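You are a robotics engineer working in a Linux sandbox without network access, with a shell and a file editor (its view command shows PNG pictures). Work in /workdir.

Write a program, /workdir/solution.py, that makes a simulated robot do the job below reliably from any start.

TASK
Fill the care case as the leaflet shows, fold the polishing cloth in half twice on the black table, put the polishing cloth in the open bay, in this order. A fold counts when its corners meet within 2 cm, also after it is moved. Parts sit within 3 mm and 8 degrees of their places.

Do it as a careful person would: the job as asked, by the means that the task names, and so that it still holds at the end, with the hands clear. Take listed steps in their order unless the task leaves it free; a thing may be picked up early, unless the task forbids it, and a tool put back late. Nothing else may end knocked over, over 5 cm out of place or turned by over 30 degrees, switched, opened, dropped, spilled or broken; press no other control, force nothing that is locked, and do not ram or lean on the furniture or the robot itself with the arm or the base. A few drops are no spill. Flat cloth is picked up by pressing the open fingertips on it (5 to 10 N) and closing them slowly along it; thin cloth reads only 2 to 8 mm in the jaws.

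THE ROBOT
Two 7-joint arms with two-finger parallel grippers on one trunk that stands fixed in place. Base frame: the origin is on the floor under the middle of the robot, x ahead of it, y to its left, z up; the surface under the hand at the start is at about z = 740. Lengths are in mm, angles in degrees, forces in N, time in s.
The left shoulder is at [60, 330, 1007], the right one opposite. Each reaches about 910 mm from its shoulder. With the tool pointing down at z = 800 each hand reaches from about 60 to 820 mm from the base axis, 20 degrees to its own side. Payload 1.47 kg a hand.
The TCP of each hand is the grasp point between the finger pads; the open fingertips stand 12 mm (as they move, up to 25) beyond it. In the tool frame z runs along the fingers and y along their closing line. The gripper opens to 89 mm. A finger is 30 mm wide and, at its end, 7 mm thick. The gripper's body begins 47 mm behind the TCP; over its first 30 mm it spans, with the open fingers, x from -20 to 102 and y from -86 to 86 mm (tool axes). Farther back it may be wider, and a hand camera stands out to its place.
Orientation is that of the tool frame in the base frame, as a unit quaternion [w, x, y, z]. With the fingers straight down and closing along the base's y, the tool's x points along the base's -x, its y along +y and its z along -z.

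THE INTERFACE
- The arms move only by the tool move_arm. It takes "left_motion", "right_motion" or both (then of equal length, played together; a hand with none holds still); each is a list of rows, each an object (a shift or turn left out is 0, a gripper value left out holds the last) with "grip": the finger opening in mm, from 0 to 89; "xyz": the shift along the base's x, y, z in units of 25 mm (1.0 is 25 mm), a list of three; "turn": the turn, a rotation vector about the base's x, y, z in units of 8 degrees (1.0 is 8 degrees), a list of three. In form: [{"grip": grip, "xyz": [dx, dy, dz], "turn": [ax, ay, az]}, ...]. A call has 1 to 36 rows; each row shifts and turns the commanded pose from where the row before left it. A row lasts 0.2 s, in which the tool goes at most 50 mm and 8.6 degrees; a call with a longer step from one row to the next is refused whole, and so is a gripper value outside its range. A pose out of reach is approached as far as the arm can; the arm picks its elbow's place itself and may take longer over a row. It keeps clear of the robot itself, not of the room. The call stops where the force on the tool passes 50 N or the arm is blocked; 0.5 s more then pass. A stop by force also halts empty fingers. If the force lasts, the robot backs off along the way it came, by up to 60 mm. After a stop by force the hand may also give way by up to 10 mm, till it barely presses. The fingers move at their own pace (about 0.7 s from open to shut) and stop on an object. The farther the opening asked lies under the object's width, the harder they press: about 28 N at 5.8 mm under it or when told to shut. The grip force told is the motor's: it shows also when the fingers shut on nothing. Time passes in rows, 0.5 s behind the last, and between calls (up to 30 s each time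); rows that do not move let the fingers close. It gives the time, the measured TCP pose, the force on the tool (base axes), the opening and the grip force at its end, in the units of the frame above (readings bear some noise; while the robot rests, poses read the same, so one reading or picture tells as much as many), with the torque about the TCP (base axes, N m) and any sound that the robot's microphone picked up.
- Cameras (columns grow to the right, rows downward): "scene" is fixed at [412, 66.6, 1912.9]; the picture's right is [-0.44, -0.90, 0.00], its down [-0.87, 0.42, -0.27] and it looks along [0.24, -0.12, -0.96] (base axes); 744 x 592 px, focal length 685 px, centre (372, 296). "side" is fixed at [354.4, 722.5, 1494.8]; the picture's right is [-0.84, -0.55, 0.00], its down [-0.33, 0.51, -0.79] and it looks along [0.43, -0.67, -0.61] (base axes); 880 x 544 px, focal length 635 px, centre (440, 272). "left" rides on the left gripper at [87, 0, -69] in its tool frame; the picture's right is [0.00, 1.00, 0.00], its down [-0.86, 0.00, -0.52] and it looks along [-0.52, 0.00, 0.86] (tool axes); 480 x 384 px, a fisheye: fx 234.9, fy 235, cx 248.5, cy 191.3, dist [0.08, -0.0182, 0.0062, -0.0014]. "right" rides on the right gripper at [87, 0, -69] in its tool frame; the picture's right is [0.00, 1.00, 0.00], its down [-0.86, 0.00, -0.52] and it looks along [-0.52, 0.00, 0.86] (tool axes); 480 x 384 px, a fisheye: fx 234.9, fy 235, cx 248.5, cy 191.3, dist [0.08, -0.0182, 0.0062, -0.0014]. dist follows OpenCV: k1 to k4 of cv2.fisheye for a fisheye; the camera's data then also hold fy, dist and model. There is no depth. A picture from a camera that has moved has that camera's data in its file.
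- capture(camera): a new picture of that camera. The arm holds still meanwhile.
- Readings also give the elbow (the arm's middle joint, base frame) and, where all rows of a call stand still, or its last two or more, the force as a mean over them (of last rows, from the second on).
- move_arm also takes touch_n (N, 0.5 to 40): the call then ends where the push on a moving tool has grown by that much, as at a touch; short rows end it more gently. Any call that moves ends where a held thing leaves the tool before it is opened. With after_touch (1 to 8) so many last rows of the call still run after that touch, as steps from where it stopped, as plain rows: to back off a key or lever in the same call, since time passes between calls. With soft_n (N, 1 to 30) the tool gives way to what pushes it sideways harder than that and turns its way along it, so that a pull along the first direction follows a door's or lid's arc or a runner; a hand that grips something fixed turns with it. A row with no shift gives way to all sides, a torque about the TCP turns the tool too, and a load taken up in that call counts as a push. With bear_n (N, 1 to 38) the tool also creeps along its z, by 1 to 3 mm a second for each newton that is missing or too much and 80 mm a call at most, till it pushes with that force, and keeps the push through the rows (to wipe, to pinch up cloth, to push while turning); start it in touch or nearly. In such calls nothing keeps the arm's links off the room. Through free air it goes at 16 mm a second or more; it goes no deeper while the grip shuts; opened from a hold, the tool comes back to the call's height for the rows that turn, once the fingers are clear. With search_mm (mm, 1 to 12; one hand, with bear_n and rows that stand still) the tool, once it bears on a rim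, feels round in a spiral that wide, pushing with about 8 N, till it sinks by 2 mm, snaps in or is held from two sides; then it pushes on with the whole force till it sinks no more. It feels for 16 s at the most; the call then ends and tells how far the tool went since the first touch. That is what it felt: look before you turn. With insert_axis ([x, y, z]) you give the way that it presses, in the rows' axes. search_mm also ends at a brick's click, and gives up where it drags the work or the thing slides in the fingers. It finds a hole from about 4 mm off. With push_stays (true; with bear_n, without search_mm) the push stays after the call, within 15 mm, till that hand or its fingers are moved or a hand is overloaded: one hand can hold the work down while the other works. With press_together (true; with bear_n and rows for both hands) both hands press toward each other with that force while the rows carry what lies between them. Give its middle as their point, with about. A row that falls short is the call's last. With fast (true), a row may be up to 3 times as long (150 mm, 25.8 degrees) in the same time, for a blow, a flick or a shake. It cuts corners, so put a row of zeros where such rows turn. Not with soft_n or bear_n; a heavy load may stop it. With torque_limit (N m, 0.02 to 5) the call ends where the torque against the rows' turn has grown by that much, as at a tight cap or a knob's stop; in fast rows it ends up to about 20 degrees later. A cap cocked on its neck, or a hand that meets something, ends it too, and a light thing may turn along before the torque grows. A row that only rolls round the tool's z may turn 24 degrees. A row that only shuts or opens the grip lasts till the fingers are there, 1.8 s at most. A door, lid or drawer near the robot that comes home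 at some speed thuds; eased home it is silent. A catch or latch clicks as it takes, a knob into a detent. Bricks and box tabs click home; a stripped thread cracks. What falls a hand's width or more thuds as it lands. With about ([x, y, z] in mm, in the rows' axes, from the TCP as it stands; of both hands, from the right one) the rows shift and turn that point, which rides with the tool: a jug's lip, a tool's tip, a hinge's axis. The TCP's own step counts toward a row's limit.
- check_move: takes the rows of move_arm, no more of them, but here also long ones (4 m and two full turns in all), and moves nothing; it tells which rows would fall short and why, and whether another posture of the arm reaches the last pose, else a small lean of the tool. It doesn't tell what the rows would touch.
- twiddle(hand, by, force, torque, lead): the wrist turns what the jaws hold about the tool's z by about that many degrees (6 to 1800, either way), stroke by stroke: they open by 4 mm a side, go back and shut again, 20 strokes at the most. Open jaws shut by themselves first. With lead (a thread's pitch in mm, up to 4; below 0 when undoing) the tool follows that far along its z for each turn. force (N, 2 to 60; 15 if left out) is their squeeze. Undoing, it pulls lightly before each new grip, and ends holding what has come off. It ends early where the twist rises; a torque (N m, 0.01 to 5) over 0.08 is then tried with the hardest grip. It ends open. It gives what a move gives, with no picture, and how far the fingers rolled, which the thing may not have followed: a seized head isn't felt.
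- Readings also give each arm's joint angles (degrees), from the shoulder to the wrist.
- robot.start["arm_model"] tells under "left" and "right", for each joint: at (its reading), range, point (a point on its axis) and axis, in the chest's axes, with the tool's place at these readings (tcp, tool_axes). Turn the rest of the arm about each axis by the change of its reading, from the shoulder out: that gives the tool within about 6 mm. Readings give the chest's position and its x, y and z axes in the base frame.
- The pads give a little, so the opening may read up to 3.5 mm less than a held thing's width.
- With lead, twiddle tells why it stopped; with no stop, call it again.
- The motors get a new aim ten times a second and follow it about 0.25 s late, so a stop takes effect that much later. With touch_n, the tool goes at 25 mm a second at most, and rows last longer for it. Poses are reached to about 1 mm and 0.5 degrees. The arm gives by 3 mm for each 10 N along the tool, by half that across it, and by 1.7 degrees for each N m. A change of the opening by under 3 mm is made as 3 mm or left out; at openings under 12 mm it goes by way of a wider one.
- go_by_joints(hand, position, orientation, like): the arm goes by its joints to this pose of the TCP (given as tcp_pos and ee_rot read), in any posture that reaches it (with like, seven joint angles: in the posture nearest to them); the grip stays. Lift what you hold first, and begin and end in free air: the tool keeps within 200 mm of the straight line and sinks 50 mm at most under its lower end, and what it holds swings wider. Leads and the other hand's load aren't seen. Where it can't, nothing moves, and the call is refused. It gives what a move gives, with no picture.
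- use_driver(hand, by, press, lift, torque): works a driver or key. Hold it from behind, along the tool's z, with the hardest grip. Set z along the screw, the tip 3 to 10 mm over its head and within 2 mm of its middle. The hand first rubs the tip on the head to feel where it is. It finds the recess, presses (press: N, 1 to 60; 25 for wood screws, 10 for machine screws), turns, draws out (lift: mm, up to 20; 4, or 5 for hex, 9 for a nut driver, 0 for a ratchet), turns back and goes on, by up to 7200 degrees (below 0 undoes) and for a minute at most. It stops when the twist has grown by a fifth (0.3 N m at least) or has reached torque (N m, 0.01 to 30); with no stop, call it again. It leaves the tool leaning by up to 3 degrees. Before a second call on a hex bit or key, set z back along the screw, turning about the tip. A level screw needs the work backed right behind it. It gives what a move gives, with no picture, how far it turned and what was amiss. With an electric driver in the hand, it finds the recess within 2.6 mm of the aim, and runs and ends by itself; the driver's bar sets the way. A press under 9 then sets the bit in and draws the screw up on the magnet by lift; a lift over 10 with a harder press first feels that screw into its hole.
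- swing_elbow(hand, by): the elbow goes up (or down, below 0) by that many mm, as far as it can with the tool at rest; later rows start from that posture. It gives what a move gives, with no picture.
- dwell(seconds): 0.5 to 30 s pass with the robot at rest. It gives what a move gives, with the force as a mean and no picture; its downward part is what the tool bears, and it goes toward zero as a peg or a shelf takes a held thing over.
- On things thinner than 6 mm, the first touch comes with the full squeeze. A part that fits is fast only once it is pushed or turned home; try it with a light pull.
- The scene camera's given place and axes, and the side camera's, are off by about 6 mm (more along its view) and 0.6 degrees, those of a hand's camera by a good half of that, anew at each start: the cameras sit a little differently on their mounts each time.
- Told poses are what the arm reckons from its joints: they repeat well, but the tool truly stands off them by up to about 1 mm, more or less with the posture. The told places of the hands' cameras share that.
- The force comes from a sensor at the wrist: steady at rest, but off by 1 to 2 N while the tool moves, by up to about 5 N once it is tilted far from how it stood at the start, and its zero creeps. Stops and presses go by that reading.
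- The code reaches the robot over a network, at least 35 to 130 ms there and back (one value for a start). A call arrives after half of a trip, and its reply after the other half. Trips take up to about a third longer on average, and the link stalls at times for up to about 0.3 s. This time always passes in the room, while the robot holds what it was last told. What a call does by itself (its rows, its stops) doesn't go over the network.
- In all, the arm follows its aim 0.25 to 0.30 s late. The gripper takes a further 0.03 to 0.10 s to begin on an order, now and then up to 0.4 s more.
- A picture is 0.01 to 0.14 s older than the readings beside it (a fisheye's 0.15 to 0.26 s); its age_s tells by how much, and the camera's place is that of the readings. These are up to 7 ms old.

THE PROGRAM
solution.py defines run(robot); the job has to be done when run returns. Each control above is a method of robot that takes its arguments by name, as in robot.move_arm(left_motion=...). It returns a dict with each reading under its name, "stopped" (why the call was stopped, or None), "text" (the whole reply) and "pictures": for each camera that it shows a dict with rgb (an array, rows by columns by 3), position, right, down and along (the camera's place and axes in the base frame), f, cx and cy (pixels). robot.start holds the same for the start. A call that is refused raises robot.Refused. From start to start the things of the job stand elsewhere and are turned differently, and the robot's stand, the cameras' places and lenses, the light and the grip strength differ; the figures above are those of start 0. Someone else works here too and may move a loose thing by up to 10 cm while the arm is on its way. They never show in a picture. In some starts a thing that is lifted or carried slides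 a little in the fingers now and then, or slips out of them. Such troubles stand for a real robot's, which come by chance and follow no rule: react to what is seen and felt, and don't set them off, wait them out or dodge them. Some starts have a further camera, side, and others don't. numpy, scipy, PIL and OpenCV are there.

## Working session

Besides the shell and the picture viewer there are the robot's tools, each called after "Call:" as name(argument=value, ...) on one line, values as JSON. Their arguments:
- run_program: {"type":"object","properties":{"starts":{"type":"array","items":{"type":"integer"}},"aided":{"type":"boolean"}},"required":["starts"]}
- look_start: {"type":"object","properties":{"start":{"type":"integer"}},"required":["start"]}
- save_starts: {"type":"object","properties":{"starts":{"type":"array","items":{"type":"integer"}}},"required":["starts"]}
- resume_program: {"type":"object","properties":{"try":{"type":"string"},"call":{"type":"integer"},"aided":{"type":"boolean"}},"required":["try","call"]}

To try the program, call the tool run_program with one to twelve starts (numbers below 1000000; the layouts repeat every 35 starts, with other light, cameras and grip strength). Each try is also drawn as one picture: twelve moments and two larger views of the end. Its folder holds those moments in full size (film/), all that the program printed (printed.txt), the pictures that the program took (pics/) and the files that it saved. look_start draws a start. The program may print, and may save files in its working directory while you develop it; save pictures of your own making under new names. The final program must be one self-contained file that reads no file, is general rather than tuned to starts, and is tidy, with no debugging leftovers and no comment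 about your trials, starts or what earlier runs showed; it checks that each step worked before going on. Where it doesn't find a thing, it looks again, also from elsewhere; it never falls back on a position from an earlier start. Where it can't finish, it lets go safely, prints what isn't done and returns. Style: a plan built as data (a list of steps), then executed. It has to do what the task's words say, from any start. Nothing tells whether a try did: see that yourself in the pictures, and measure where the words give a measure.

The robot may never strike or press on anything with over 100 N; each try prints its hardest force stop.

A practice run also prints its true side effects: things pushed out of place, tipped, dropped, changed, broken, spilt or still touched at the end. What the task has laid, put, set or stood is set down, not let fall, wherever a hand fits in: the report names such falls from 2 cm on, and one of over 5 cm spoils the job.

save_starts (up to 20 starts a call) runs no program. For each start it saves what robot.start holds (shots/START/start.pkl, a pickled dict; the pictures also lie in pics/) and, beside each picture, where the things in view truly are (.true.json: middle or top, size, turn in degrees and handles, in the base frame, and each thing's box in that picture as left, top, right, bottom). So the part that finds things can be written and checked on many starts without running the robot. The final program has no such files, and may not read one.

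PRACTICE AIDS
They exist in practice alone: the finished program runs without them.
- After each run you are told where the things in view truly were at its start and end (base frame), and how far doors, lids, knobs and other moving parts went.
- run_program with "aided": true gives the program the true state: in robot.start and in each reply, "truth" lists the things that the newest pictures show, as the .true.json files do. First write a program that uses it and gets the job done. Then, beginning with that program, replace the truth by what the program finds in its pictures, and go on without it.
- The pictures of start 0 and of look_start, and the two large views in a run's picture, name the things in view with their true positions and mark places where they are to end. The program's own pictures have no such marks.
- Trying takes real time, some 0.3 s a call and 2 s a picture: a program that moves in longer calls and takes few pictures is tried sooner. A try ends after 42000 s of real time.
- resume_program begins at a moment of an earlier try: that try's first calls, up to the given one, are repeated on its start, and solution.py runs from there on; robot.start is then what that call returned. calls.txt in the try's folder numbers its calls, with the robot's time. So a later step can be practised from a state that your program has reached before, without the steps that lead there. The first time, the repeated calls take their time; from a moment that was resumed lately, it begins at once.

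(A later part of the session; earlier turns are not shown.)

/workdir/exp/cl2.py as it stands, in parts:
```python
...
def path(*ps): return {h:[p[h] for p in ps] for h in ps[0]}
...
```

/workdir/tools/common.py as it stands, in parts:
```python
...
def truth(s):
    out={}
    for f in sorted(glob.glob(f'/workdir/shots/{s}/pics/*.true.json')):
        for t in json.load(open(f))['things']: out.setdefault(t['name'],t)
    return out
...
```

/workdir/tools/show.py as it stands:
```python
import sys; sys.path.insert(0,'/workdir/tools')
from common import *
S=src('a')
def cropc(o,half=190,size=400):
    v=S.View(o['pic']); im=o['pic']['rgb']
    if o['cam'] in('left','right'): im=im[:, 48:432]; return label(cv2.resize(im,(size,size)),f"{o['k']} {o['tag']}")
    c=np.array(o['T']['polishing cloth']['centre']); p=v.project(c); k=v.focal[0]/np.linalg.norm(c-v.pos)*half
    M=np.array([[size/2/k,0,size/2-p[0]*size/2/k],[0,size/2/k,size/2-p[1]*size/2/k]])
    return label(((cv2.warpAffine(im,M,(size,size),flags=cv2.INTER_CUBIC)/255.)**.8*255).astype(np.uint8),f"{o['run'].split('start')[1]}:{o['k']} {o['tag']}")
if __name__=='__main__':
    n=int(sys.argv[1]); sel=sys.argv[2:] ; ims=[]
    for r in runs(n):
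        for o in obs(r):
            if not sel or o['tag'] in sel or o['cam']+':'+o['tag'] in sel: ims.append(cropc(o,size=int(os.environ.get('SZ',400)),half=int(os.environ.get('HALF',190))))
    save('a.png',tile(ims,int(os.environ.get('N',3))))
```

Call:
run_program(starts=[1,36,71,106,4,39,74,109,31,66,101,136], aided=true)

```text
start 1: the program ran to its end; ended at 122 s after 54 calls; force stops 0; side effects: care cloth is still touched; picture: runs/009_start1/film.png
truly, at the start (base frame, mm): care case middle [668.0, -293.0, 760.0], turned 107.0 degrees; groove wash bottle middle [569.0, 278.0, 789.0], turned 128.0 degrees; stylus drops vial middle [530.0, 510.0, 770.0], turned -6.0 degrees; bubble level middle [627.0, 426.0, 756.0], turned 90.0 degrees; singles adapter middle [445.0, 291.0, 759.0], turned -22.0 degrees; tip putty pot middle [752.0, 194.0, 760.0], turned 25.0 degrees; groove brush middle [443.0, 471.0, 759.0], turned -10.0 degrees; polishing cloth middle [600.0, 55.0, 756.0], its own corners [[579.0, 166.0, 741.0], [599.0, 69.0, 741.0], [704.0, -52.0, 741.0], [492.0, 5.0, 741.0]], 30% lying open; black table top [750.0, -20.0, 740.0], turned -90.0 degrees; open bay top [727.0, -275.0, 748.0], turned 107.0 degrees
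truly, at the end (base frame, mm): care case middle [668.0, -293.0, 760.0], turned 107.0 degrees; groove wash bottle middle [431.0, 589.0, 789.0], turned 128.0 degrees; stylus drops vial middle [530.0, 510.0, 770.0], turned -6.0 degrees; bubble level middle [626.0, 426.0, 756.0], turned 90.0 degrees; singles adapter middle [495.0, 590.0, 759.0], turned -21.0 degrees; tip putty pot middle [918.0, 591.0, 754.0], turned 133.0 degrees; groove brush middle [443.0, 471.0, 759.0], turned -10.0 degrees; polishing cloth middle [556.0, 28.0, 747.0], its own corners [[606.0, -120.0, 741.0], [618.0, 154.0, 742.0], [630.0, 135.0, 741.0], [633.0, -93.0, 747.0]], 43% lying open; black table top [750.0, -20.0, 740.0], turned -90.0 degrees; open bay top [727.0, -275.0, 748.0], turned 107.0 degrees; care kit leaflet middle [983.0, -17.0, 873.0], turned -91.0 degrees

start 36: the program ran to its end; ended at 111 s after 54 calls; force stops 0; side effects: care cloth is still touched; picture: runs/009_start36/film.png
truly, at the start (base frame, mm): care case middle [668.0, -293.0, 760.0], turned 107.0 degrees; groove wash bottle middle [569.0, 278.0, 789.0], turned 128.0 degrees; stylus drops vial middle [530.0, 510.0, 770.0], turned -6.0 degrees; bubble level middle [627.0, 426.0, 756.0], turned 90.0 degrees; singles adapter middle [445.0, 291.0, 759.0], turned -22.0 degrees; tip putty pot middle [752.0, 194.0, 760.0], turned 25.0 degrees; groove brush middle [443.0, 471.0, 759.0], turned -10.0 degrees; polishing cloth middle [600.0, 55.0, 756.0], its own corners [[579.0, 166.0, 741.0], [599.0, 69.0, 741.0], [704.0, -52.0, 741.0], [492.0, 5.0, 741.0]], 30% lying open; black table top [750.0, -20.0, 740.0], turned -90.0 degrees; open bay top [727.0, -275.0, 748.0], turned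 107.0 degrees
truly, at the end (base frame, mm): care case middle [668.0, -293.0, 760.0], turned 107.0 degrees; groove wash bottle middle [431.0, 590.0, 789.0], turned 128.0 degrees; stylus drops vial middle [530.0, 510.0, 770.0], turned -6.0 degrees; bubble level middle [627.0, 426.0, 756.0], turned 90.0 degrees; singles adapter middle [495.0, 590.0, 759.0], turned -21.0 degrees; tip putty pot middle [560.0, 590.0, 760.0], turned 24.0 degrees; groove brush middle [443.0, 471.0, 759.0], turned -10.0 degrees; polishing cloth middle [560.0, 46.0, 750.0], its own corners [[635.0, -54.0, 741.0], [605.0, 134.0, 741.0], [626.0, 152.0, 745.0], [618.0, -84.0, 749.0]], 34% lying open; black table top [750.0, -20.0, 740.0], turned -90.0 degrees; open bay top [727.0, -275.0, 748.0], turned 107.0 degrees; care kit leaflet middle [983.0, -17.0, 873.0], turned -91.0 degrees

start 71: the program ran to its end; ended at 133 s after 55 calls; force stops 0; side effects: care cloth is still touched; picture: runs/009_start71/film.png
truly, at the start (base frame, mm): care case middle [669.0, -293.0, 760.0], turned 107.0 degrees; groove wash bottle middle [569.0, 278.0, 789.0], turned 128.0 degrees; stylus drops vial middle [530.0, 510.0, 770.0], turned -6.0 degrees; bubble level middle [627.0, 426.0, 756.0], turned 90.0 degrees; singles adapter middle [445.0, 291.0, 759.0], turned -22.0 degrees; tip putty pot middle [752.0, 194.0, 760.0], turned 25.0 degrees; groove brush middle [443.0, 471.0, 759.0], turned -10.0 degrees; polishing cloth middle [600.0, 55.0, 756.0], its own corners [[579.0, 166.0, 741.0], [599.0, 69.0, 741.0], [704.0, -52.0, 741.0], [492.0, 5.0, 741.0]], 30% lying open; black table top [750.0, -20.0, 740.0], turned -90.0 degrees; open bay top [727.0, -274.0, 748.0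], turned 107.0 degrees
truly, at the end (base frame, mm): care case middle [669.0, -293.0, 760.0], turned 107.0 degrees; groove wash bottle middle [430.0, 590.0, 789.0], turned 128.0 degrees; stylus drops vial middle [530.0, 510.0, 770.0], turned -6.0 degrees; bubble level middle [627.0, 426.0, 756.0], turned 90.0 degrees; singles adapter middle [496.0, 589.0, 759.0], turned -20.0 degrees; tip putty pot middle [559.0, 590.0, 760.0], turned 24.0 degrees; groove brush middle [443.0, 471.0, 759.0], turned -10.0 degrees; polishing cloth middle [579.0, 62.0, 749.0], its own corners [[632.0, -64.0, 741.0], [619.0, 126.0, 741.0], [594.0, 179.0, 741.0], [643.0, -68.0, 743.0]], 40% lying open; black table top [750.0, -20.0, 740.0], turned -90.0 degrees; open bay top [727.0, -274.0, 748.0], turned 107.0 degrees; care kit leaflet middle [983.0, -17.0, 873.0], turned -91.0 degrees

start 106: the program ran to its end; ended at 117 s after 54 calls; force stops 0; side effects: care cloth is still touched; picture: runs/009_start106/film.png
truly, at the start (base frame, mm): care case middle [669.0, -293.0, 760.0], turned 107.0 degrees; groove wash bottle middle [569.0, 278.0, 789.0], turned 128.0 degrees; stylus drops vial middle [530.0, 510.0, 770.0], turned -6.0 degrees; bubble level middle [627.0, 426.0, 756.0], turned 90.0 degrees; singles adapter middle [445.0, 291.0, 759.0], turned -22.0 degrees; tip putty pot middle [752.0, 194.0, 760.0], turned 25.0 degrees; groove brush middle [443.0, 471.0, 759.0], turned -10.0 degrees; polishing cloth middle [600.0, 55.0, 756.0], its own corners [[579.0, 166.0, 741.0], [599.0, 69.0, 741.0], [704.0, -52.0, 741.0], [492.0, 5.0, 741.0]], 30% lying open; black table top [750.0, -20.0, 740.0], turned -90.0 degrees; open bay top [727.0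, -274.0, 748.0], turned 107.0 degrees
truly, at the end (base frame, mm): care case middle [669.0, -293.0, 760.0], turned 107.0 degrees; groove wash bottle middle [430.0, 591.0, 789.0], turned 128.0 degrees; stylus drops vial middle [530.0, 510.0, 770.0], turned -6.0 degrees; bubble level middle [627.0, 426.0, 756.0], turned 90.0 degrees; singles adapter middle [449.0, 296.0, 759.0], turned -15.0 degrees; tip putty pot middle [560.0, 590.0, 760.0], turned 24.0 degrees; groove brush middle [443.0, 471.0, 759.0], turned -10.0 degrees; polishing cloth middle [559.0, 39.0, 748.0], its own corners [[605.0, -88.0, 741.0], [592.0, 142.0, 741.0], [631.0, 161.0, 741.0], [632.0, -59.0, 741.0]], 42% lying open; black table top [750.0, -20.0, 740.0], turned -90.0 degrees; open bay top [727.0, -274.0, 748.0], turned 107.0 degrees; care kit leaflet middle [983.0, -17.0, 873.0], turned -91.0 degrees

start 4: the program ran to its end; ended at 137 s after 59 calls; force stops 0; side effects: care cloth is still touched; picture: runs/009_start4/film.png
truly, at the start (base frame, mm): care case middle [553.0, -411.0, 760.0], turned 54.0 degrees; groove wash bottle middle [396.0, 152.0, 789.0], turned 54.0 degrees; stylus drops vial middle [419.0, 318.0, 770.0], turned -127.0 degrees; bubble level middle [356.0, -14.0, 756.0], turned 114.0 degrees; singles adapter middle [640.0, 108.0, 759.0], turned -142.0 degrees; tip putty pot middle [377.0, 381.0, 760.0], turned 174.0 degrees; groove brush middle [574.0, 203.0, 759.0], turned -36.0 degrees; polishing cloth middle [500.0, 5.0, 756.0], its own corners [[479.0, 116.0, 741.0], [499.0, 19.0, 741.0], [604.0, -102.0, 741.0], [392.0, -45.0, 741.0]], 30% lying open; black table top [650.0, -70.0, 740.0], turned -90.0 degrees; open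 bay top [603.0, -447.0, 748.0], turned 54.0 degrees
truly, at the end (base frame, mm): care case middle [553.0, -411.0, 760.0], turned 54.0 degrees; groove wash bottle middle [330.0, 540.0, 789.0], turned 53.0 degrees; stylus drops vial middle [419.0, 318.0, 770.0], turned -127.0 degrees; bubble level middle [395.0, 540.0, 756.0], turned 114.0 degrees; singles adapter middle [460.0, 542.0, 759.0], turned -143.0 degrees; tip putty pot middle [377.0, 381.0, 760.0], turned 174.0 degrees; groove brush middle [525.0, 540.0, 759.0], turned -36.0 degrees; polishing cloth middle [467.0, 27.0, 750.0], its own corners [[516.0, -43.0, 741.0], [525.0, 129.0, 741.0], [543.0, 158.0, 741.0], [564.0, -57.0, 741.0]], 41% lying open; black table top [650.0, -70.0, 740.0], turned -90.0 degrees; open bay top [603.0, -447.0, 748.0], turned 54.0 degrees; care kit leaflet middle [873.0, 38.0, 873.0], turned -96.0 degrees

start 39: the program ran to its end; ended at 134 s after 59 calls; force stops 0; side effects: care cloth is still touched; picture: runs/009_start39/film.png
truly, at the start (base frame, mm): care case middle [553.0, -411.0, 760.0], turned 54.0 degrees; groove wash bottle middle [396.0, 152.0, 789.0], turned 54.0 degrees; stylus drops vial middle [419.0, 318.0, 770.0], turned -127.0 degrees; bubble level middle [356.0, -14.0, 756.0], turned 114.0 degrees; singles adapter middle [640.0, 108.0, 759.0], turned -142.0 degrees; tip putty pot middle [376.0, 382.0, 760.0], turned 174.0 degrees; groove brush middle [574.0, 203.0, 759.0], turned -36.0 degrees; polishing cloth middle [500.0, 5.0, 756.0], its own corners [[479.0, 116.0, 741.0], [499.0, 19.0, 741.0], [604.0, -102.0, 741.0], [392.0, -45.0, 741.0]], 30% lying open; black table top [650.0, -70.0, 740.0], turned -90.0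 degrees; open bay top [603.0, -447.0, 748.0], turned 54.0 degrees
truly, at the end (base frame, mm): care case middle [553.0, -411.0, 760.0], turned 54.0 degrees; groove wash bottle middle [329.0, 540.0, 789.0], turned 53.0 degrees; stylus drops vial middle [419.0, 318.0, 770.0], turned -127.0 degrees; bubble level middle [395.0, 540.0, 756.0], turned 114.0 degrees; singles adapter middle [461.0, 539.0, 759.0], turned -144.0 degrees; tip putty pot middle [376.0, 382.0, 760.0], turned 174.0 degrees; groove brush middle [519.0, 330.0, 753.0], turned -105.0 degrees; polishing cloth middle [462.0, 40.0, 749.0], its own corners [[535.0, -54.0, 741.0], [524.0, 155.0, 743.0], [541.0, 131.0, 741.0], [535.0, -85.0, 742.0]], 38% lying open; black table top [650.0, -70.0, 740.0], turned -90.0 degrees; open bay top [603.0, -447.0, 748.0], turned 54.0 degrees; care kit leaflet middle [873.0, 38.0, 873.0], turned -96.0 degrees

start 74: the program ran to its end; ended at 142 s after 60 calls; force stops 0; side effects: care cloth is still touched; picture: runs/009_start74/film.png
truly, at the start (base frame, mm): care case middle [553.0, -411.0, 760.0], turned 54.0 degrees; groove wash bottle middle [396.0, 152.0, 789.0], turned 54.0 degrees; stylus drops vial middle [419.0, 318.0, 770.0], turned -127.0 degrees; bubble level middle [356.0, -14.0, 756.0], turned 114.0 degrees; singles adapter middle [640.0, 108.0, 759.0], turned -142.0 degrees; tip putty pot middle [377.0, 381.0, 760.0], turned 174.0 degrees; groove brush middle [574.0, 203.0, 759.0], turned -36.0 degrees; polishing cloth middle [500.0, 5.0, 756.0], its own corners [[479.0, 116.0, 741.0], [499.0, 19.0, 741.0], [604.0, -102.0, 741.0], [392.0, -45.0, 741.0]], 30% lying open; black table top [650.0, -70.0, 740.0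], turned -90.0 degrees; open bay top [603.0, -447.0, 748.0], turned 54.0 degrees
truly, at the end (base frame, mm): care case middle [553.0, -411.0, 760.0], turned 54.0 degrees; groove wash bottle middle [330.0, 541.0, 789.0], turned 53.0 degrees; stylus drops vial middle [419.0, 318.0, 770.0], turned -127.0 degrees; bubble level middle [395.0, 541.0, 756.0], turned 114.0 degrees; singles adapter middle [460.0, 541.0, 759.0], turned -143.0 degrees; tip putty pot middle [377.0, 381.0, 760.0], turned 174.0 degrees; groove brush middle [526.0, 541.0, 759.0], turned -36.0 degrees; polishing cloth middle [465.0, 55.0, 752.0], its own corners [[531.0, -98.0, 741.0], [509.0, 177.0, 745.0], [529.0, 177.0, 747.0], [547.0, -49.0, 741.0]], 42% lying open; black table top [650.0, -70.0, 740.0], turned -90.0 degrees; open bay top [603.0, -447.0, 748.0], turned 54.0 degrees; care kit leaflet middle [873.0, 38.0, 873.0], turned -96.0 degrees

start 109: the program ran to its end; ended at 130 s after 59 calls; force stops 0; side effects: care cloth is still touched; picture: runs/009_start109/film.png
truly, at the start (base frame, mm): care case middle [553.0, -411.0, 760.0], turned 54.0 degrees; groove wash bottle middle [396.0, 152.0, 789.0], turned 54.0 degrees; stylus drops vial middle [419.0, 318.0, 770.0], turned -127.0 degrees; bubble level middle [356.0, -14.0, 756.0], turned 114.0 degrees; singles adapter middle [640.0, 108.0, 759.0], turned -142.0 degrees; tip putty pot middle [377.0, 381.0, 760.0], turned 174.0 degrees; groove brush middle [574.0, 203.0, 759.0], turned -36.0 degrees; polishing cloth middle [500.0, 5.0, 756.0], its own corners [[479.0, 116.0, 741.0], [499.0, 19.0, 741.0], [604.0, -102.0, 741.0], [392.0, -45.0, 741.0]], 30% lying open; black table top [650.0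, -70.0, 740.0], turned -90.0 degrees; open bay top [603.0, -447.0, 748.0], turned 54.0 degrees; care kit leaflet middle [873.0, 38.0, 873.0], turned -96.0 degrees
truly, at the end (base frame, mm): care case middle [553.0, -411.0, 760.0], turned 54.0 degrees; groove wash bottle middle [330.0, 540.0, 789.0], turned 53.0 degrees; stylus drops vial middle [419.0, 318.0, 770.0], turned -127.0 degrees; bubble level middle [395.0, 540.0, 756.0], turned 114.0 degrees; singles adapter middle [461.0, 540.0, 759.0], turned -144.0 degrees; tip putty pot middle [377.0, 381.0, 760.0], turned 174.0 degrees; groove brush middle [525.0, 541.0, 759.0], turned -36.0 degrees; polishing cloth middle [456.0, 26.0, 745.0], its own corners [[531.0, -93.0, 741.0], [505.0, 146.0, 741.0], [526.0, 153.0, 741.0], [528.0, -65.0, 742.0]], 43% lying open; black table top [650.0, -70.0, 740.0], turned -90.0 degrees; open bay top [603.0, -447.0, 748.0], turned 54.0 degrees; care kit leaflet middle [873.0, 38.0, 873.0], turned -96.0 degrees

start 31: the program ran to its end; ended at 129 s after 59 calls; force stops 0; side effects: care cloth is still touched; picture: runs/009_start31/film.png
truly, at the start (base frame, mm): care case middle [632.0, -393.0, 760.0], turned 153.0 degrees; groove wash bottle middle [508.0, 139.0, 789.0], turned 90.0 degrees; stylus drops vial middle [702.0, -60.0, 770.0], turned -84.0 degrees; bubble level middle [653.0, 209.0, 756.0], turned -126.0 degrees; singles adapter middle [500.0, 333.0, 759.0], turned 95.0 degrees; tip putty pot middle [451.0, 169.0, 760.0], turned -33.0 degrees; groove brush middle [693.0, 453.0, 759.0], turned -144.0 degrees; polishing cloth middle [600.0, 5.0, 756.0], its own corners [[579.0, 116.0, 741.0], [599.0, 19.0, 741.0], [704.0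, -102.0, 741.0], [492.0, -45.0, 741.0]], 30% lying open; black table top [750.0, -70.0, 740.0], turned -90.0 degrees; open bay top [660.0, -339.0, 748.0], turned 153.0 degrees
truly, at the end (base frame, mm): care case middle [632.0, -393.0, 760.0], turned 153.0 degrees; groove wash bottle middle [430.0, 541.0, 789.0], turned 90.0 degrees; bubble level middle [561.0, 539.0, 756.0], turned -129.0 degrees; singles adapter middle [500.0, 333.0, 759.0], turned 95.0 degrees; tip putty pot middle [626.0, 539.0, 760.0], turned -34.0 degrees; groove brush middle [693.0, 453.0, 759.0], turned -144.0 degrees; polishing cloth middle [566.0, 9.0, 755.0], its own corners [[631.0, -47.0, 748.0], [601.0, 145.0, 741.0], [653.0, 124.0, 745.0], [616.0, -85.0, 764.0]], 32% lying open; black table top [750.0, -70.0, 740.0], turned -90.0 degrees; open bay top [660.0, -339.0, 748.0], turned 153.0 degrees; care kit leaflet middle [931.0, 40.0, 873.0], turned -85.0 degrees

start 66: the program ran to its end; ended at 148 s after 67 calls; force stops 0; side effects: care cloth is still touched; picture: runs/009_start66/film.png
truly, at the start (base frame, mm): care case middle [632.0, -393.0, 760.0], turned 153.0 degrees; groove wash bottle middle [508.0, 139.0, 789.0], turned 90.0 degrees; stylus drops vial middle [702.0, -60.0, 770.0], turned -84.0 degrees; bubble level middle [653.0, 209.0, 756.0], turned -126.0 degrees; singles adapter middle [500.0, 333.0, 759.0], turned 95.0 degrees; tip putty pot middle [451.0, 169.0, 760.0], turned -33.0 degrees; groove brush middle [693.0, 453.0, 759.0], turned -144.0 degrees; polishing cloth middle [600.0, 5.0, 756.0], its own corners [[579.0, 116.0, 741.0], [599.0, 19.0, 741.0], [704.0, -102.0, 741.0], [492.0, -45.0, 741.0]], 30% lying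 open; black table top [750.0, -70.0, 740.0], turned -90.0 degrees; open bay top [660.0, -338.0, 748.0], turned 153.0 degrees
truly, at the end (base frame, mm): care case middle [632.0, -393.0, 760.0], turned 153.0 degrees; groove wash bottle middle [430.0, 540.0, 789.0], turned 93.0 degrees; stylus drops vial middle [499.0, 539.0, 770.0], turned -85.0 degrees; bubble level middle [560.0, 541.0, 756.0], turned -126.0 degrees; singles adapter middle [500.0, 333.0, 759.0], turned 95.0 degrees; tip putty pot middle [626.0, 540.0, 760.0], turned -34.0 degrees; groove brush middle [693.0, 453.0, 759.0], turned -144.0 degrees; polishing cloth middle [569.0, 47.0, 750.0], its own corners [[612.0, -66.0, 741.0], [595.0, 125.0, 740.0], [649.0, 138.0, 743.0], [615.0, -67.0, 742.0]], 28% lying open; black table top [750.0, -70.0, 740.0], turned -90.0 degrees; open bay top [660.0, -338.0, 748.0], turned 153.0 degrees; care kit leaflet middle [931.0, 41.0, 873.0], turned -85.0 degrees

start 101: the program ran to its end; ended at 159 s after 66 calls; force stops 0; side effects: none; picture: runs/009_start101/film.png
truly, at the start (base frame, mm): care case middle [632.0, -393.0, 760.0], turned 153.0 degrees; groove wash bottle middle [508.0, 139.0, 789.0], turned 90.0 degrees; stylus drops vial middle [702.0, -60.0, 770.0], turned -84.0 degrees; bubble level middle [653.0, 209.0, 756.0], turned -126.0 degrees; singles adapter middle [500.0, 333.0, 759.0], turned 95.0 degrees; tip putty pot middle [451.0, 169.0, 760.0], turned -33.0 degrees; groove brush middle [693.0, 453.0, 759.0], turned -144.0 degrees; polishing cloth middle [600.0, 5.0, 756.0], its own corners [[579.0, 116.0, 741.0], [599.0, 19.0, 741.0], [704.0, -102.0, 741.0], [492.0, -45.0, 741.0]], 30% lying open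; black table top [750.0, -70.0, 740.0], turned -90.0 degrees; open bay top [660.0, -339.0, 748.0], turned 153.0 degrees
truly, at the end (base frame, mm): care case middle [632.0, -393.0, 760.0], turned 153.0 degrees; groove wash bottle middle [430.0, 540.0, 789.0], turned 90.0 degrees; stylus drops vial middle [499.0, 539.0, 770.0], turned -86.0 degrees; bubble level middle [473.0, 64.0, 756.0], turned 147.0 degrees; singles adapter middle [500.0, 333.0, 759.0], turned 95.0 degrees; tip putty pot middle [626.0, 544.0, 760.0], turned -34.0 degrees; groove brush middle [693.0, 453.0, 759.0], turned -144.0 degrees; polishing cloth middle [592.0, -26.0, 751.0], its own corners [[569.0, -137.0, 744.0], [482.0, 2.0, 744.0], [660.0, 98.0, 742.0], [598.0, -88.0, 741.0]], 39% lying open; black table top [750.0, -70.0, 740.0], turned -90.0 degrees; open bay top [660.0, -339.0, 748.0], turned 153.0 degrees; care kit leaflet middle [931.0, 40.0, 873.0], turned -85.0 degrees

start 136: the program ran to its end; ended at 136 s after 63 calls; force stops 0; side effects: care cloth is still touched; picture: runs/009_start136/film.png
truly, at the start (base frame, mm): care case middle [632.0, -393.0, 760.0], turned 153.0 degrees; groove wash bottle middle [508.0, 139.0, 789.0], turned 90.0 degrees; stylus drops vial middle [702.0, -60.0, 770.0], turned -84.0 degrees; bubble level middle [653.0, 209.0, 756.0], turned -126.0 degrees; singles adapter middle [500.0, 333.0, 759.0], turned 95.0 degrees; tip putty pot middle [451.0, 169.0, 760.0], turned -33.0 degrees; groove brush middle [693.0, 453.0, 759.0], turned -144.0 degrees; polishing cloth middle [600.0, 5.0, 756.0], its own corners [[579.0, 116.0, 741.0], [599.0, 19.0, 741.0], [704.0, -102.0, 741.0], [492.0, -45.0, 741.0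]], 30% lying open; black table top [750.0, -70.0, 740.0], turned -90.0 degrees; open bay top [660.0, -339.0, 748.0], turned 153.0 degrees
truly, at the end (base frame, mm): care case middle [632.0, -393.0, 760.0], turned 153.0 degrees; groove wash bottle middle [440.0, 367.0, 757.0], turned 27.0 degrees; stylus drops vial middle [498.0, 538.0, 770.0], turned -85.0 degrees; bubble level middle [560.0, 540.0, 756.0], turned -126.0 degrees; singles adapter middle [500.0, 333.0, 759.0], turned 95.0 degrees; tip putty pot middle [625.0, 542.0, 760.0], turned -34.0 degrees; groove brush middle [693.0, 453.0, 759.0], turned -144.0 degrees; polishing cloth middle [584.0, -4.0, 747.0], its own corners [[620.0, -117.0, 744.0], [612.0, 136.0, 745.0], [639.0, 118.0, 741.0], [651.0, -111.0, 745.0]], 31% lying open; black table top [750.0, -70.0, 740.0], turned -90.0 degrees; open bay top [660.0, -339.0, 748.0], turned 153.0 degrees; care kit leaflet middle [931.0, 40.0, 873.0], turned -85.0 degrees
```

```bash
cd /workdir; for s in 1 36 71 106 4 39 74 109 31 66 101 136; do echo "== $s"; grep -h "^[A-Z]\{3,\}\|Trouble\|Error" runs/009_start$s/log.txt | grep -v "^STRETCH\|^SIDES\|raise" | cut -c1-150; done
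```

```text
== 1
LAID [[437, -117, 741], [428, 177, 744], [700, 188, 741], [721, -94, 741]] 0.95
VAR 0 44 7 True
TAKEUP [[9, -19], [32, -3]]
HANG [[144, 143], [122, 136]]
FOLD1 [[10, 8, 0], [22, 16, 0]] 770.0
DRAG 2 [([20, 1], [29, -2]), ([29, 2], [29, 1])]
LAYERS 50 7 8 [(2.4, [69, 2]), (1.9, [75, 1])]
<run_path>.Trouble: the left arm fell short of its aim
== 36
LAID [[440, -121, 741], [428, 174, 744], [702, 187, 741], [715, -94, 741]] 0.93
VAR 1 56 5 True
TAKEUP [[24, -18], [15, -14]]
HANG [[128, 145], [143, 139]]
FOLD1 [[24, -5, -1], [2, -2, 3]] 764.0
DRAG 4 [([34, -4], [31, -1]), ([30, 1], [29, 1])]
LAYERS 76 7 10 [(4.0, [86, 48]), (2.9, [74, 1])]
<run_path>.Trouble: the left arm fell short of its aim
== 71
LAID [[438, -119, 741], [428, 176, 744], [700, 187, 741], [700, -77, 741]] 0.95
VAR 2 56 9 False
TAKEUP [[24, -19], [18, -1]]
HANG [[125, 143], [145, 125]]
FOLD1 [[13, -3, -1], [1, 8, 2]] 769.0
DRAG 8 [([19, -1], [30, -2]), ([25, -3], [29, 1])]
LAYERS 50 13 8 [(6.3, [100, 54]), (6.6, [68, 56])]
<run_path>.Trouble: stopped in row 7 (right hand): the held thing left the tool; the commanded pose is now the measured one
== 106
LAID [[438, -118, 741], [428, 176, 744], [694, 184, 741], [719, -94, 741]] 0.94
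VAR 3 70 7 True
TAKEUP [[28, -19], [28, 4]]
HANG [[125, 132], [126, 125]]
FOLD1 [[20, 3, 0], [11, 7, 0]] 764.0
DRAG 2 [([13, -4], [31, -2]), ([17, 1], [26, 1])]
LAYERS 76 13 10 [(3.6, [55, 57]), (2.3, [67, 1])]
<run_path>.Trouble: the left arm fell short of its aim
== 4
LAID [[340, -119, 741], [328, 175, 743], [599, 190, 741], [598, -80, 741]] 0.93
VAR 4 44 7 True
TAKEUP [[13, -17], [25, 0]]
HANG [[145, 140], [125, 150]]
FOLD1 [[0, 21, 0], [50, 25, 0]] 764.0
DRAG 4 [([31, -1], [29, -2]), ([29, 1], [29, 0])]
LAYERS 50 4 8 [(2.4, [71, 2]), (8.0, [67, 54])]
<run_path>.Trouble: the left arm fell short of its aim
== 39
LAID [[334, -115, 741], [329, 179, 744], [597, 185, 741], [642, -98, 741]] 0.96
VAR 5 56 5 True
TAKEUP [[24, -12], [15, 21]]
HANG [[125, 141], [145, 139]]
FOLD1 [[18, -4, -1], [0, 1, 2]] 758.0
DRAG 8 [([29, -1], [29, -1]), ([30, 0], [30, 2])]
LAYERS 60 22 8 [(2.4, [61, 1]), (4.4, [61, 56])]
<run_path>.Trouble: the left arm fell short of its aim
== 74
LAID [[344, -125, 741], [326, 170, 744], [604, 187, 741], [598, -81, 741]] 0.91
VAR 6 56 9 False
TAKEUP [[25, -12], [17, -13]]
HANG [[125, 141], [144, 120]]
FOLD1 [[9, -4, 0], [-15, 4, 2]] 764.0
DRAG 2 [([24, 0], [29, -1]), ([27, -1], [27, -1])]
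LAYERS 50 7 8 [(2.0, [59, 1]), (7.1, [53, 1])]
<run_path>.Trouble: stopped in row 4 (right hand): the held thing left the tool; the commanded pose is now the measured one
== 109
LAID [[333, -118, 741], [327, 177, 744], [603, 186, 741], [615, -95, 741]] 0.95
VAR 7 70 7 True
TAKEUP [[30, -9], [29, 18]]
HANG [[128, 144], [128, 132]]
FOLD1 [[24, 3, 0], [15, 12, -1]] 759.0
DRAG 4 [([28, -1], [28, -1]), ([20, 3], [30, 1])]
LAYERS 76 7 10 [(4.9, [88, 80]), (9.9, [62, 2])]
<run_path>.Trouble: the left arm fell short of its aim
== 31
LAID [[423, -112, 757], [412, 181, 743], [718, 186, 751], [719, -96, 741]] 0.97
VAR 8 44 7 True
TAKEUP [[15, 15], [22, 10]]
HANG [[143, 143], [144, 137]]
FOLD1 [[10, 0, 5], [1, 6, 1]] 761.0
DRAG 8 [([26, 2], [28, 2]), ([26, 5], [26, 5])]
LAYERS 50 13 8 [(7.5, [74, 2]), (3.6, [72, 51])]
<run_path>.Trouble: stopped in row 4 (left hand): the held thing left the tool; the commanded pose is now the measured one
== 66
LAID [[421, -96, 743], [435, 198, 744], [741, 188, 741], [719, -96, 741]] 0.96
VAR 9 56 5 True
TAKEUP [[23, 14], [16, 12]]
HANG [[127, 145], [145, 137]]
FOLD1 [[27, -7, 0], [0, 3, 2]] 763.0
DRAG 2 [([35, -12], [33, -8]), ([23, -7], [20, -7])]
LAYERS 76 13 10 [(3.6, [82, 25]), (4.1, [80, 74])]
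<run_path>.Trouble: the left arm fell short of its aim
== 101
LAID [[427, -106, 743], [435, 189, 744], [660, 178, 743], [734, -99, 741]] 0.9
VAR 10 56 9 False
TAKEUP [[14, -3], [19, 20]]
HANG [[176, 178], [141, 129]]
FOLD1 [[184, 76, -2], [39, 42, -19]] 787.0
DRAG 4 [([1, 3], [8, -17]), ([13, 1], [20, -3])]
LAYERS 50 4 8 [(41.2, [2, 4]), (0.0, [1, 5])]
<run_path>.Trouble: the right arm fell short of its aim
== 136
LAID [[428, -106, 744], [429, 188, 745], [735, 186, 741], [728, -102, 741]] 0.98
VAR 11 70 7 True
TAKEUP [[29, 17], [27, 21]]
HANG [[129, 143], [129, 130]]
FOLD1 [[20, -6, -1], [23, 13, 0]] 770.0
DRAG 8 [([28, 0], [28, -1]), ([31, 2], [31, 1])]
LAYERS 60 22 8 [(6.4, [60, 47]), (4.4, [57, 41])]
<run_path>.Trouble: stopped in row 8 (left hand): the held thing left the tool; the commanded pose is now the measured one
```

```bash
cd /workdir
for s in 1 36 71 106 4 39 74 109 31 66 101 136; do grep -B2 "^HANG" runs/009_start$s/log.txt | head -1 | grep -o " g[0-9.]*" | tr '\n' ' '; grep "^HANG" runs/009_start$s/log.txt; done; SZ=300 N=4 python tools/show.py 9 fold1
```

```text
 g2.4  g2.4 HANG [[144, 143], [122, 136]]
 g11.6  g2.5 HANG [[128, 145], [143, 139]]
 g11.5  g2.4 HANG [[125, 143], [145, 125]]
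 g2.3  g3.3 HANG [[125, 132], [126, 125]]
 g2.4  g2.4 HANG [[145, 140], [125, 150]]
 g11.2  g2.4 HANG [[125, 141], [145, 139]]
 g11.6  g2.4 HANG [[125, 141], [144, 120]]
 g11.0  g3.0 HANG [[128, 144], [128, 132]]
 g2.3  g2.3 HANG [[143, 143], [144, 137]]
 g12.0  g2.9 HANG [[127, 145], [145, 137]]
 g41.2  g2.4 HANG [[176, 178], [141, 129]]
 g12.0  g2.3 HANG [[129, 143], [129, 130]]
```

View /workdir/view/a.png

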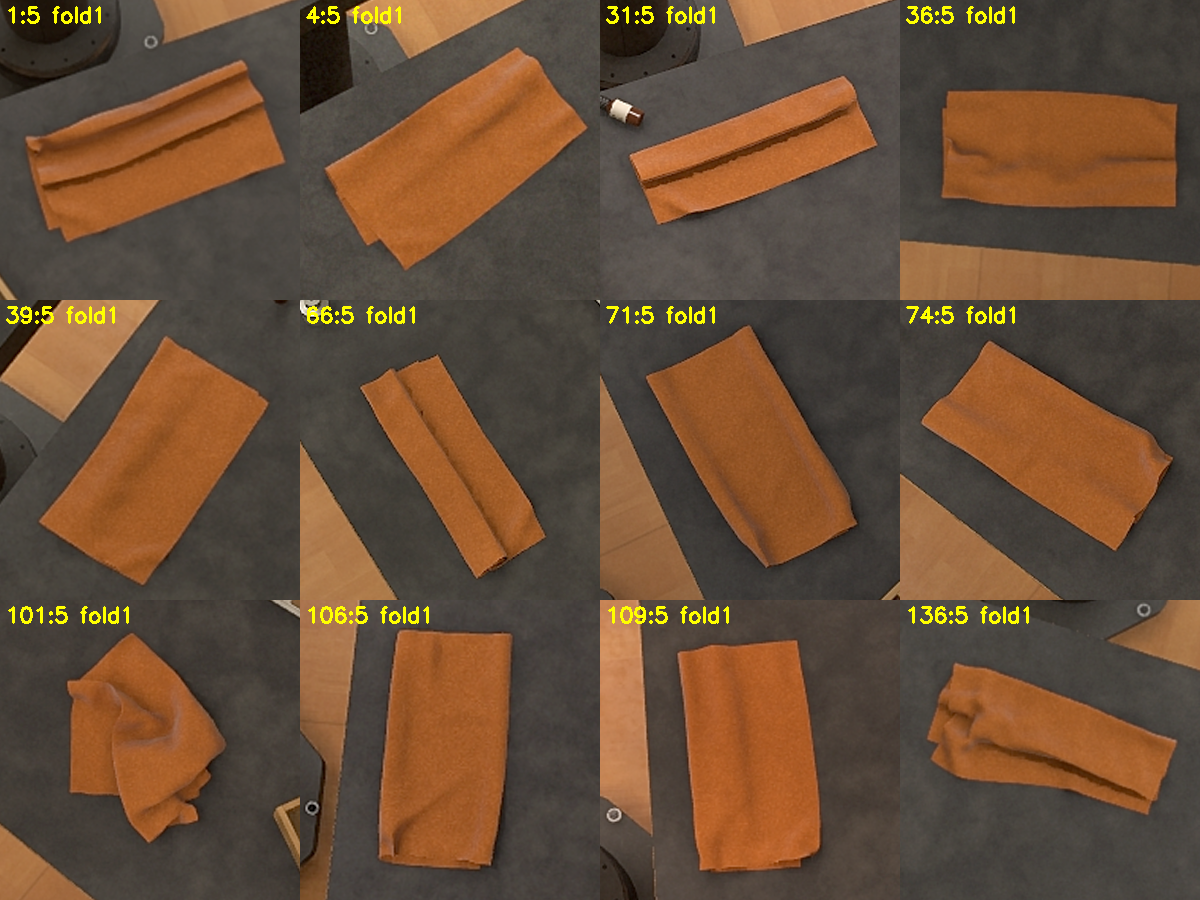

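```bash
cd /workdir
python - <<'E'
import sys; sys.path.insert(0,'tools')
from common import *
groups={}
for s in range(35):
    T=truth(s); c=T['polishing cloth']; tb=T['black table']['top']
    o=np.array(c['own_corners'])-[tb[0],tb[1],740]
    k=None
    for kk,(oo,l) in groups.items():
        if np.abs(oo-o).max()<6: k=kk
    if k is None: groups[s]=(o,[s])
    else: groups[k][1].append(s)
for k,(o,l) in groups.items(): print(l,o.astype(int).tolist())
print([(s,int(truth(s)['black table']['top'][0]),int(truth(s)['black table']['top'][1])) for s in range(35)])
E
grep -h "^clear" runs/009*/log.txt | cut -c1-100; SZ=300 N=4 python tools/show.py 9 layers
```

```text
[0] [[-185, 221, 1], [-123, 130, 1], [24, 86, 6], [-190, 133, 3]]
[1, 3, 4, 14, 22, 26, 27, 31] [[-171, 186, 1], [-151, 89, 1], [-46, -32, 1], [-258, 25, 1]]
[2] [[-144, 223, 1], [-112, 122, 1], [-6, 12, 1], [-200, 66, 2]]
[5] [[-192, 140, 1], [-201, 40, 1], [-116, -36, 6], [-261, 64, 1]]
[6] [[-185, 130, 1], [-163, 42, 1], [-43, -77, 1], [-233, -9, 1]]
[7] [[-189, 131, 1], [-127, 36, 1], [-47, 6, 14], [-204, 19, 1]]
[8] [[-158, 166, 1], [-146, 72, 1], [-29, -23, 1], [-223, 32, 1]]
[9] [[-219, 179, 2], [-184, 65, 1], [-90, 30, 10], [-244, 109, 30]]
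[10] [[-128, 120, 1], [-106, 10, 1], [-12, -73, 5], [-184, 48, 21]]
[11] [[-160, 200, 1], [-111, 98, 1], [-34, 74, 1], [-202, 83, 2]]
[12] [[-144, 164, 7], [-134, 30, 1], [-81, -8, 5], [-203, 44, 2]]
[13] [[-120, 176, 1], [-110, 66, 1], [10, -28, 1], [-193, 32, 1]]
[15] [[-161, 208, 2], [-156, 69, 1], [-65, 15, 1], [-256, 71, 1]]
[16] [[-180, 169, 1], [-157, 76, 1], [-49, -49, 1], [-247, 39, 1]]
[17] [[-234, 189, 3], [-194, 62, 1], [-93, -35, 1], [-245, 58, 21]]
[18] [[-184, 214, 1], [-146, 107, 1], [-45, 19, 25], [-186, 113, 13]]
[19] [[-192, 211, 3], [-168, 94, 1], [-93, 40, 5], [-228, 108, 1]]
[20] [[-178, 184, 1], [-162, 83, 1], [-57, -54, 1], [-235, 40, 1]]
[21] [[-158, 114, 1], [-137, 17, 1], [-26, -121, 1], [-212, -4, 1]]
[23] [[-134, 214, 1], [-157, 94, 9], [-35, -32, 1], [-225, 78, 1]]
[24] [[-140, 229, 1], [-104, 121, 1], [-4, 29, 19], [-192, 99, 1]]
[25] [[-169, 179, 2], [-141, 56, 1], [-23, -5, 12], [-223, 52, 1]]
[28] [[-149, 223, 1], [-133, 131, 1], [-36, -12, 1], [-188, 119, 27]]
[29] [[-213, 208, 1], [-204, 90, 1], [-90, 48, 8], [-240, 110, 1]]
[30] [[-134, 195, 8], [-152, 56, 1], [-55, 17, 1], [-197, 85, 8]]
[32] [[-196, 119, 1], [-197, 21, 1], [-90, -115, 4], [-265, 20, 1]]
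[33] [[-213, 163, 1], [-182, 49, 1], [-57, -2, 1], [-264, 25, 1]]
[34] [[-177, 198, 1], [-161, 91, 1], [-42, -5, 10], [-241, 88, 1]]
[(0, 800, -70), (1, 750, -20), (2, 800, 30), (3, 650, 80), (4, 650, -70), (5, 650, 30), (6, 700, -70), (7, 750, -20), (8, 750, 80), (9, 800, 30), (10, 800, 30), (11, 650, -120), (12, 700, -70), (13, 700, 30), (14, 700, -120), (15, 800, -20), (16, 700, -20), (17, 750, 80), (18, 700, 30), (19, 750, -120), (20, 650, -70), (21, 700, -120), (22, 650, -70), (23, 750, -20), (24, 650, 30), (25, 750, 80), (26, 750, -70), (27, 750, 30), (28, 700, -20), (29, 550, -120), (30, 700, -70), (31, 750, -70), (32, 750, -20), (33, 700, -70), (34, 800, -70)]
clear stopped in row 8 (left hand): the held thing left the tool; the commanded pose is now the meas
clear stopped in row 4 (left hand): the held thing left the tool; the commanded pose is now the meas
clear stopped in row 6 (left hand): the held thing left the tool; the commanded pose is now the meas
clear stopped in row 4 (left hand): the held thing left the tool; the commanded pose is now the meas
clear stopped in row 5 (left hand): the held thing left the tool; the commanded pose is now the meas
```

View /workdir/view/a.png

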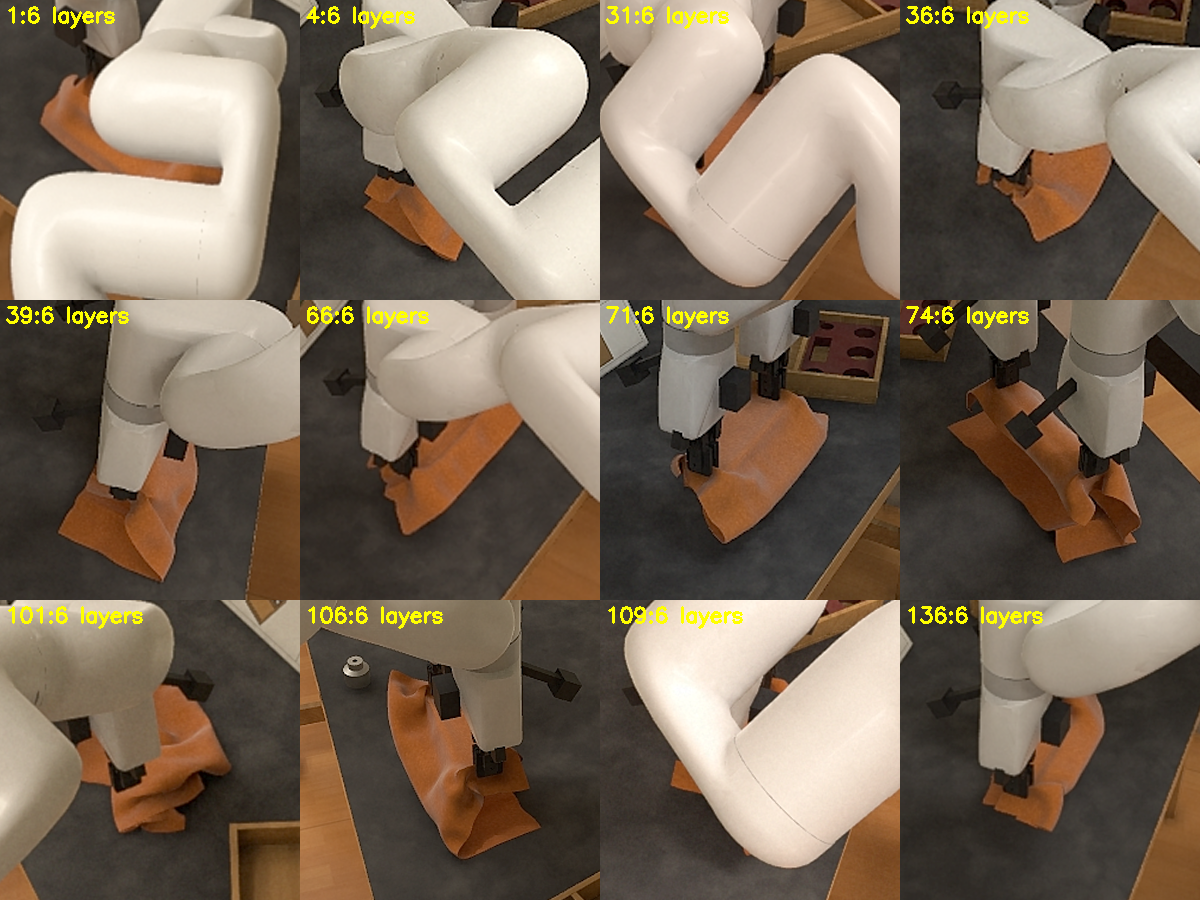

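```bash
cd /workdir; sed -n '/^DRAG/,$p' runs/009_start36/log.txt | cut -c1-200 | sed 's/\[\[.*//' | head -14; sed -n '/^VAR/,/^TAKEUP/p' runs/009_start36/log.txt | cut -c1-200 | sed 's/\[\[.*//'
```

```text
DRAG 4 [([34, -4], [31, -1]), ([30, 1], [29, 1])]
  [98.1 r663] pinch2 l [570.0, 127.0, 768.0] y0 l0 F[-0.3, 0.2, -0.1] g75.6 r [596.9, -54.4, 767.8] y0 l0 F[0.2, -0.1, -0.3] g75.6  
  [99.2 r674] pinch2 l [570.3, 126.9, 759.7] y0 l0 F[-0.4, 0.1, 1.4] g75.6 r [596.9, -54.3, 759.6] y0 l0 F[-0.7, -0.3, 2.1] g75.6  
  [105.8 r811] pinch2 l [571.1, 117.8, 767.1] y-1 l1 F[-1.0, -8.8, 7.9] g4.0 r [597.8, -47.6, 768.1] y1 l1 F[-0.7, 5.4, 7.7] g9.7  
  [108.2 r863] layer_test l [544.0, 119.1, 857.9] y-1 l1 F[0.0, -9.8, -0.7] g4.0 r [569.5, -45.7, 859.4] y0 l1 F[-0.5, 9.9, -0.1] g2.9  
the right arm fell short of its aim
  pic 6 side layers
LAYERS 76 7 10 [(4.0, [86, 48]), (2.9, [74, 1])]
  [110.5 r908] layer_test l [580.2, 126.4, 771.2] y-1 l2 F[1.2, -32.8, 0.5] g5.5 r [602.9, -52.1, 770.3] y1 l2 F[-1.2, 33.1, 0.5] g3.2  
Traceback (most recent call last):
  File "solution.py", line 366, in run
    try: experiment(B)
         ~~~~~~~~~~^^^
  File "solution.py", line 563, in experiment
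VAR 1 56 5 True
  [68.9 r403] pinch2 l [579.1, 165.2, 774.7] y93 l0 F[-0.1, 0.1, 0.1] g56.0 r [589.6, -100.1, 774.0] y-88 l0 F[-0.3, -0.6, -0.7] g55.7  
  [70.0 r407] pinch2 l [578.9, 165.4, 766.2] y93 l0 F[-0.3, 0.3, 0.3] g56.0 r [589.7, -100.7, 765.6] y-88 l0 F[0.0, -0.4, -0.2] g55.7  
  [75.6 r455] pinch2 l [580.5, 164.9, 766.4] y93 l0 F[-0.5, -0.2, 4.4] g11.6 r [591.2, -99.8, 766.1] y-88 l0 F[0.4, -0.4, 5.2] g2.5  
  [76.8 r470] pinch2 l [578.9, 164.9, 775.7] y93 l0 F[-0.5, 0.3, 0.0] g11.6 r [589.5, -100.3, 774.0] y-88 l0 F[0.1, -0.2, -0.4] g2.5  
TAKEUP 
```

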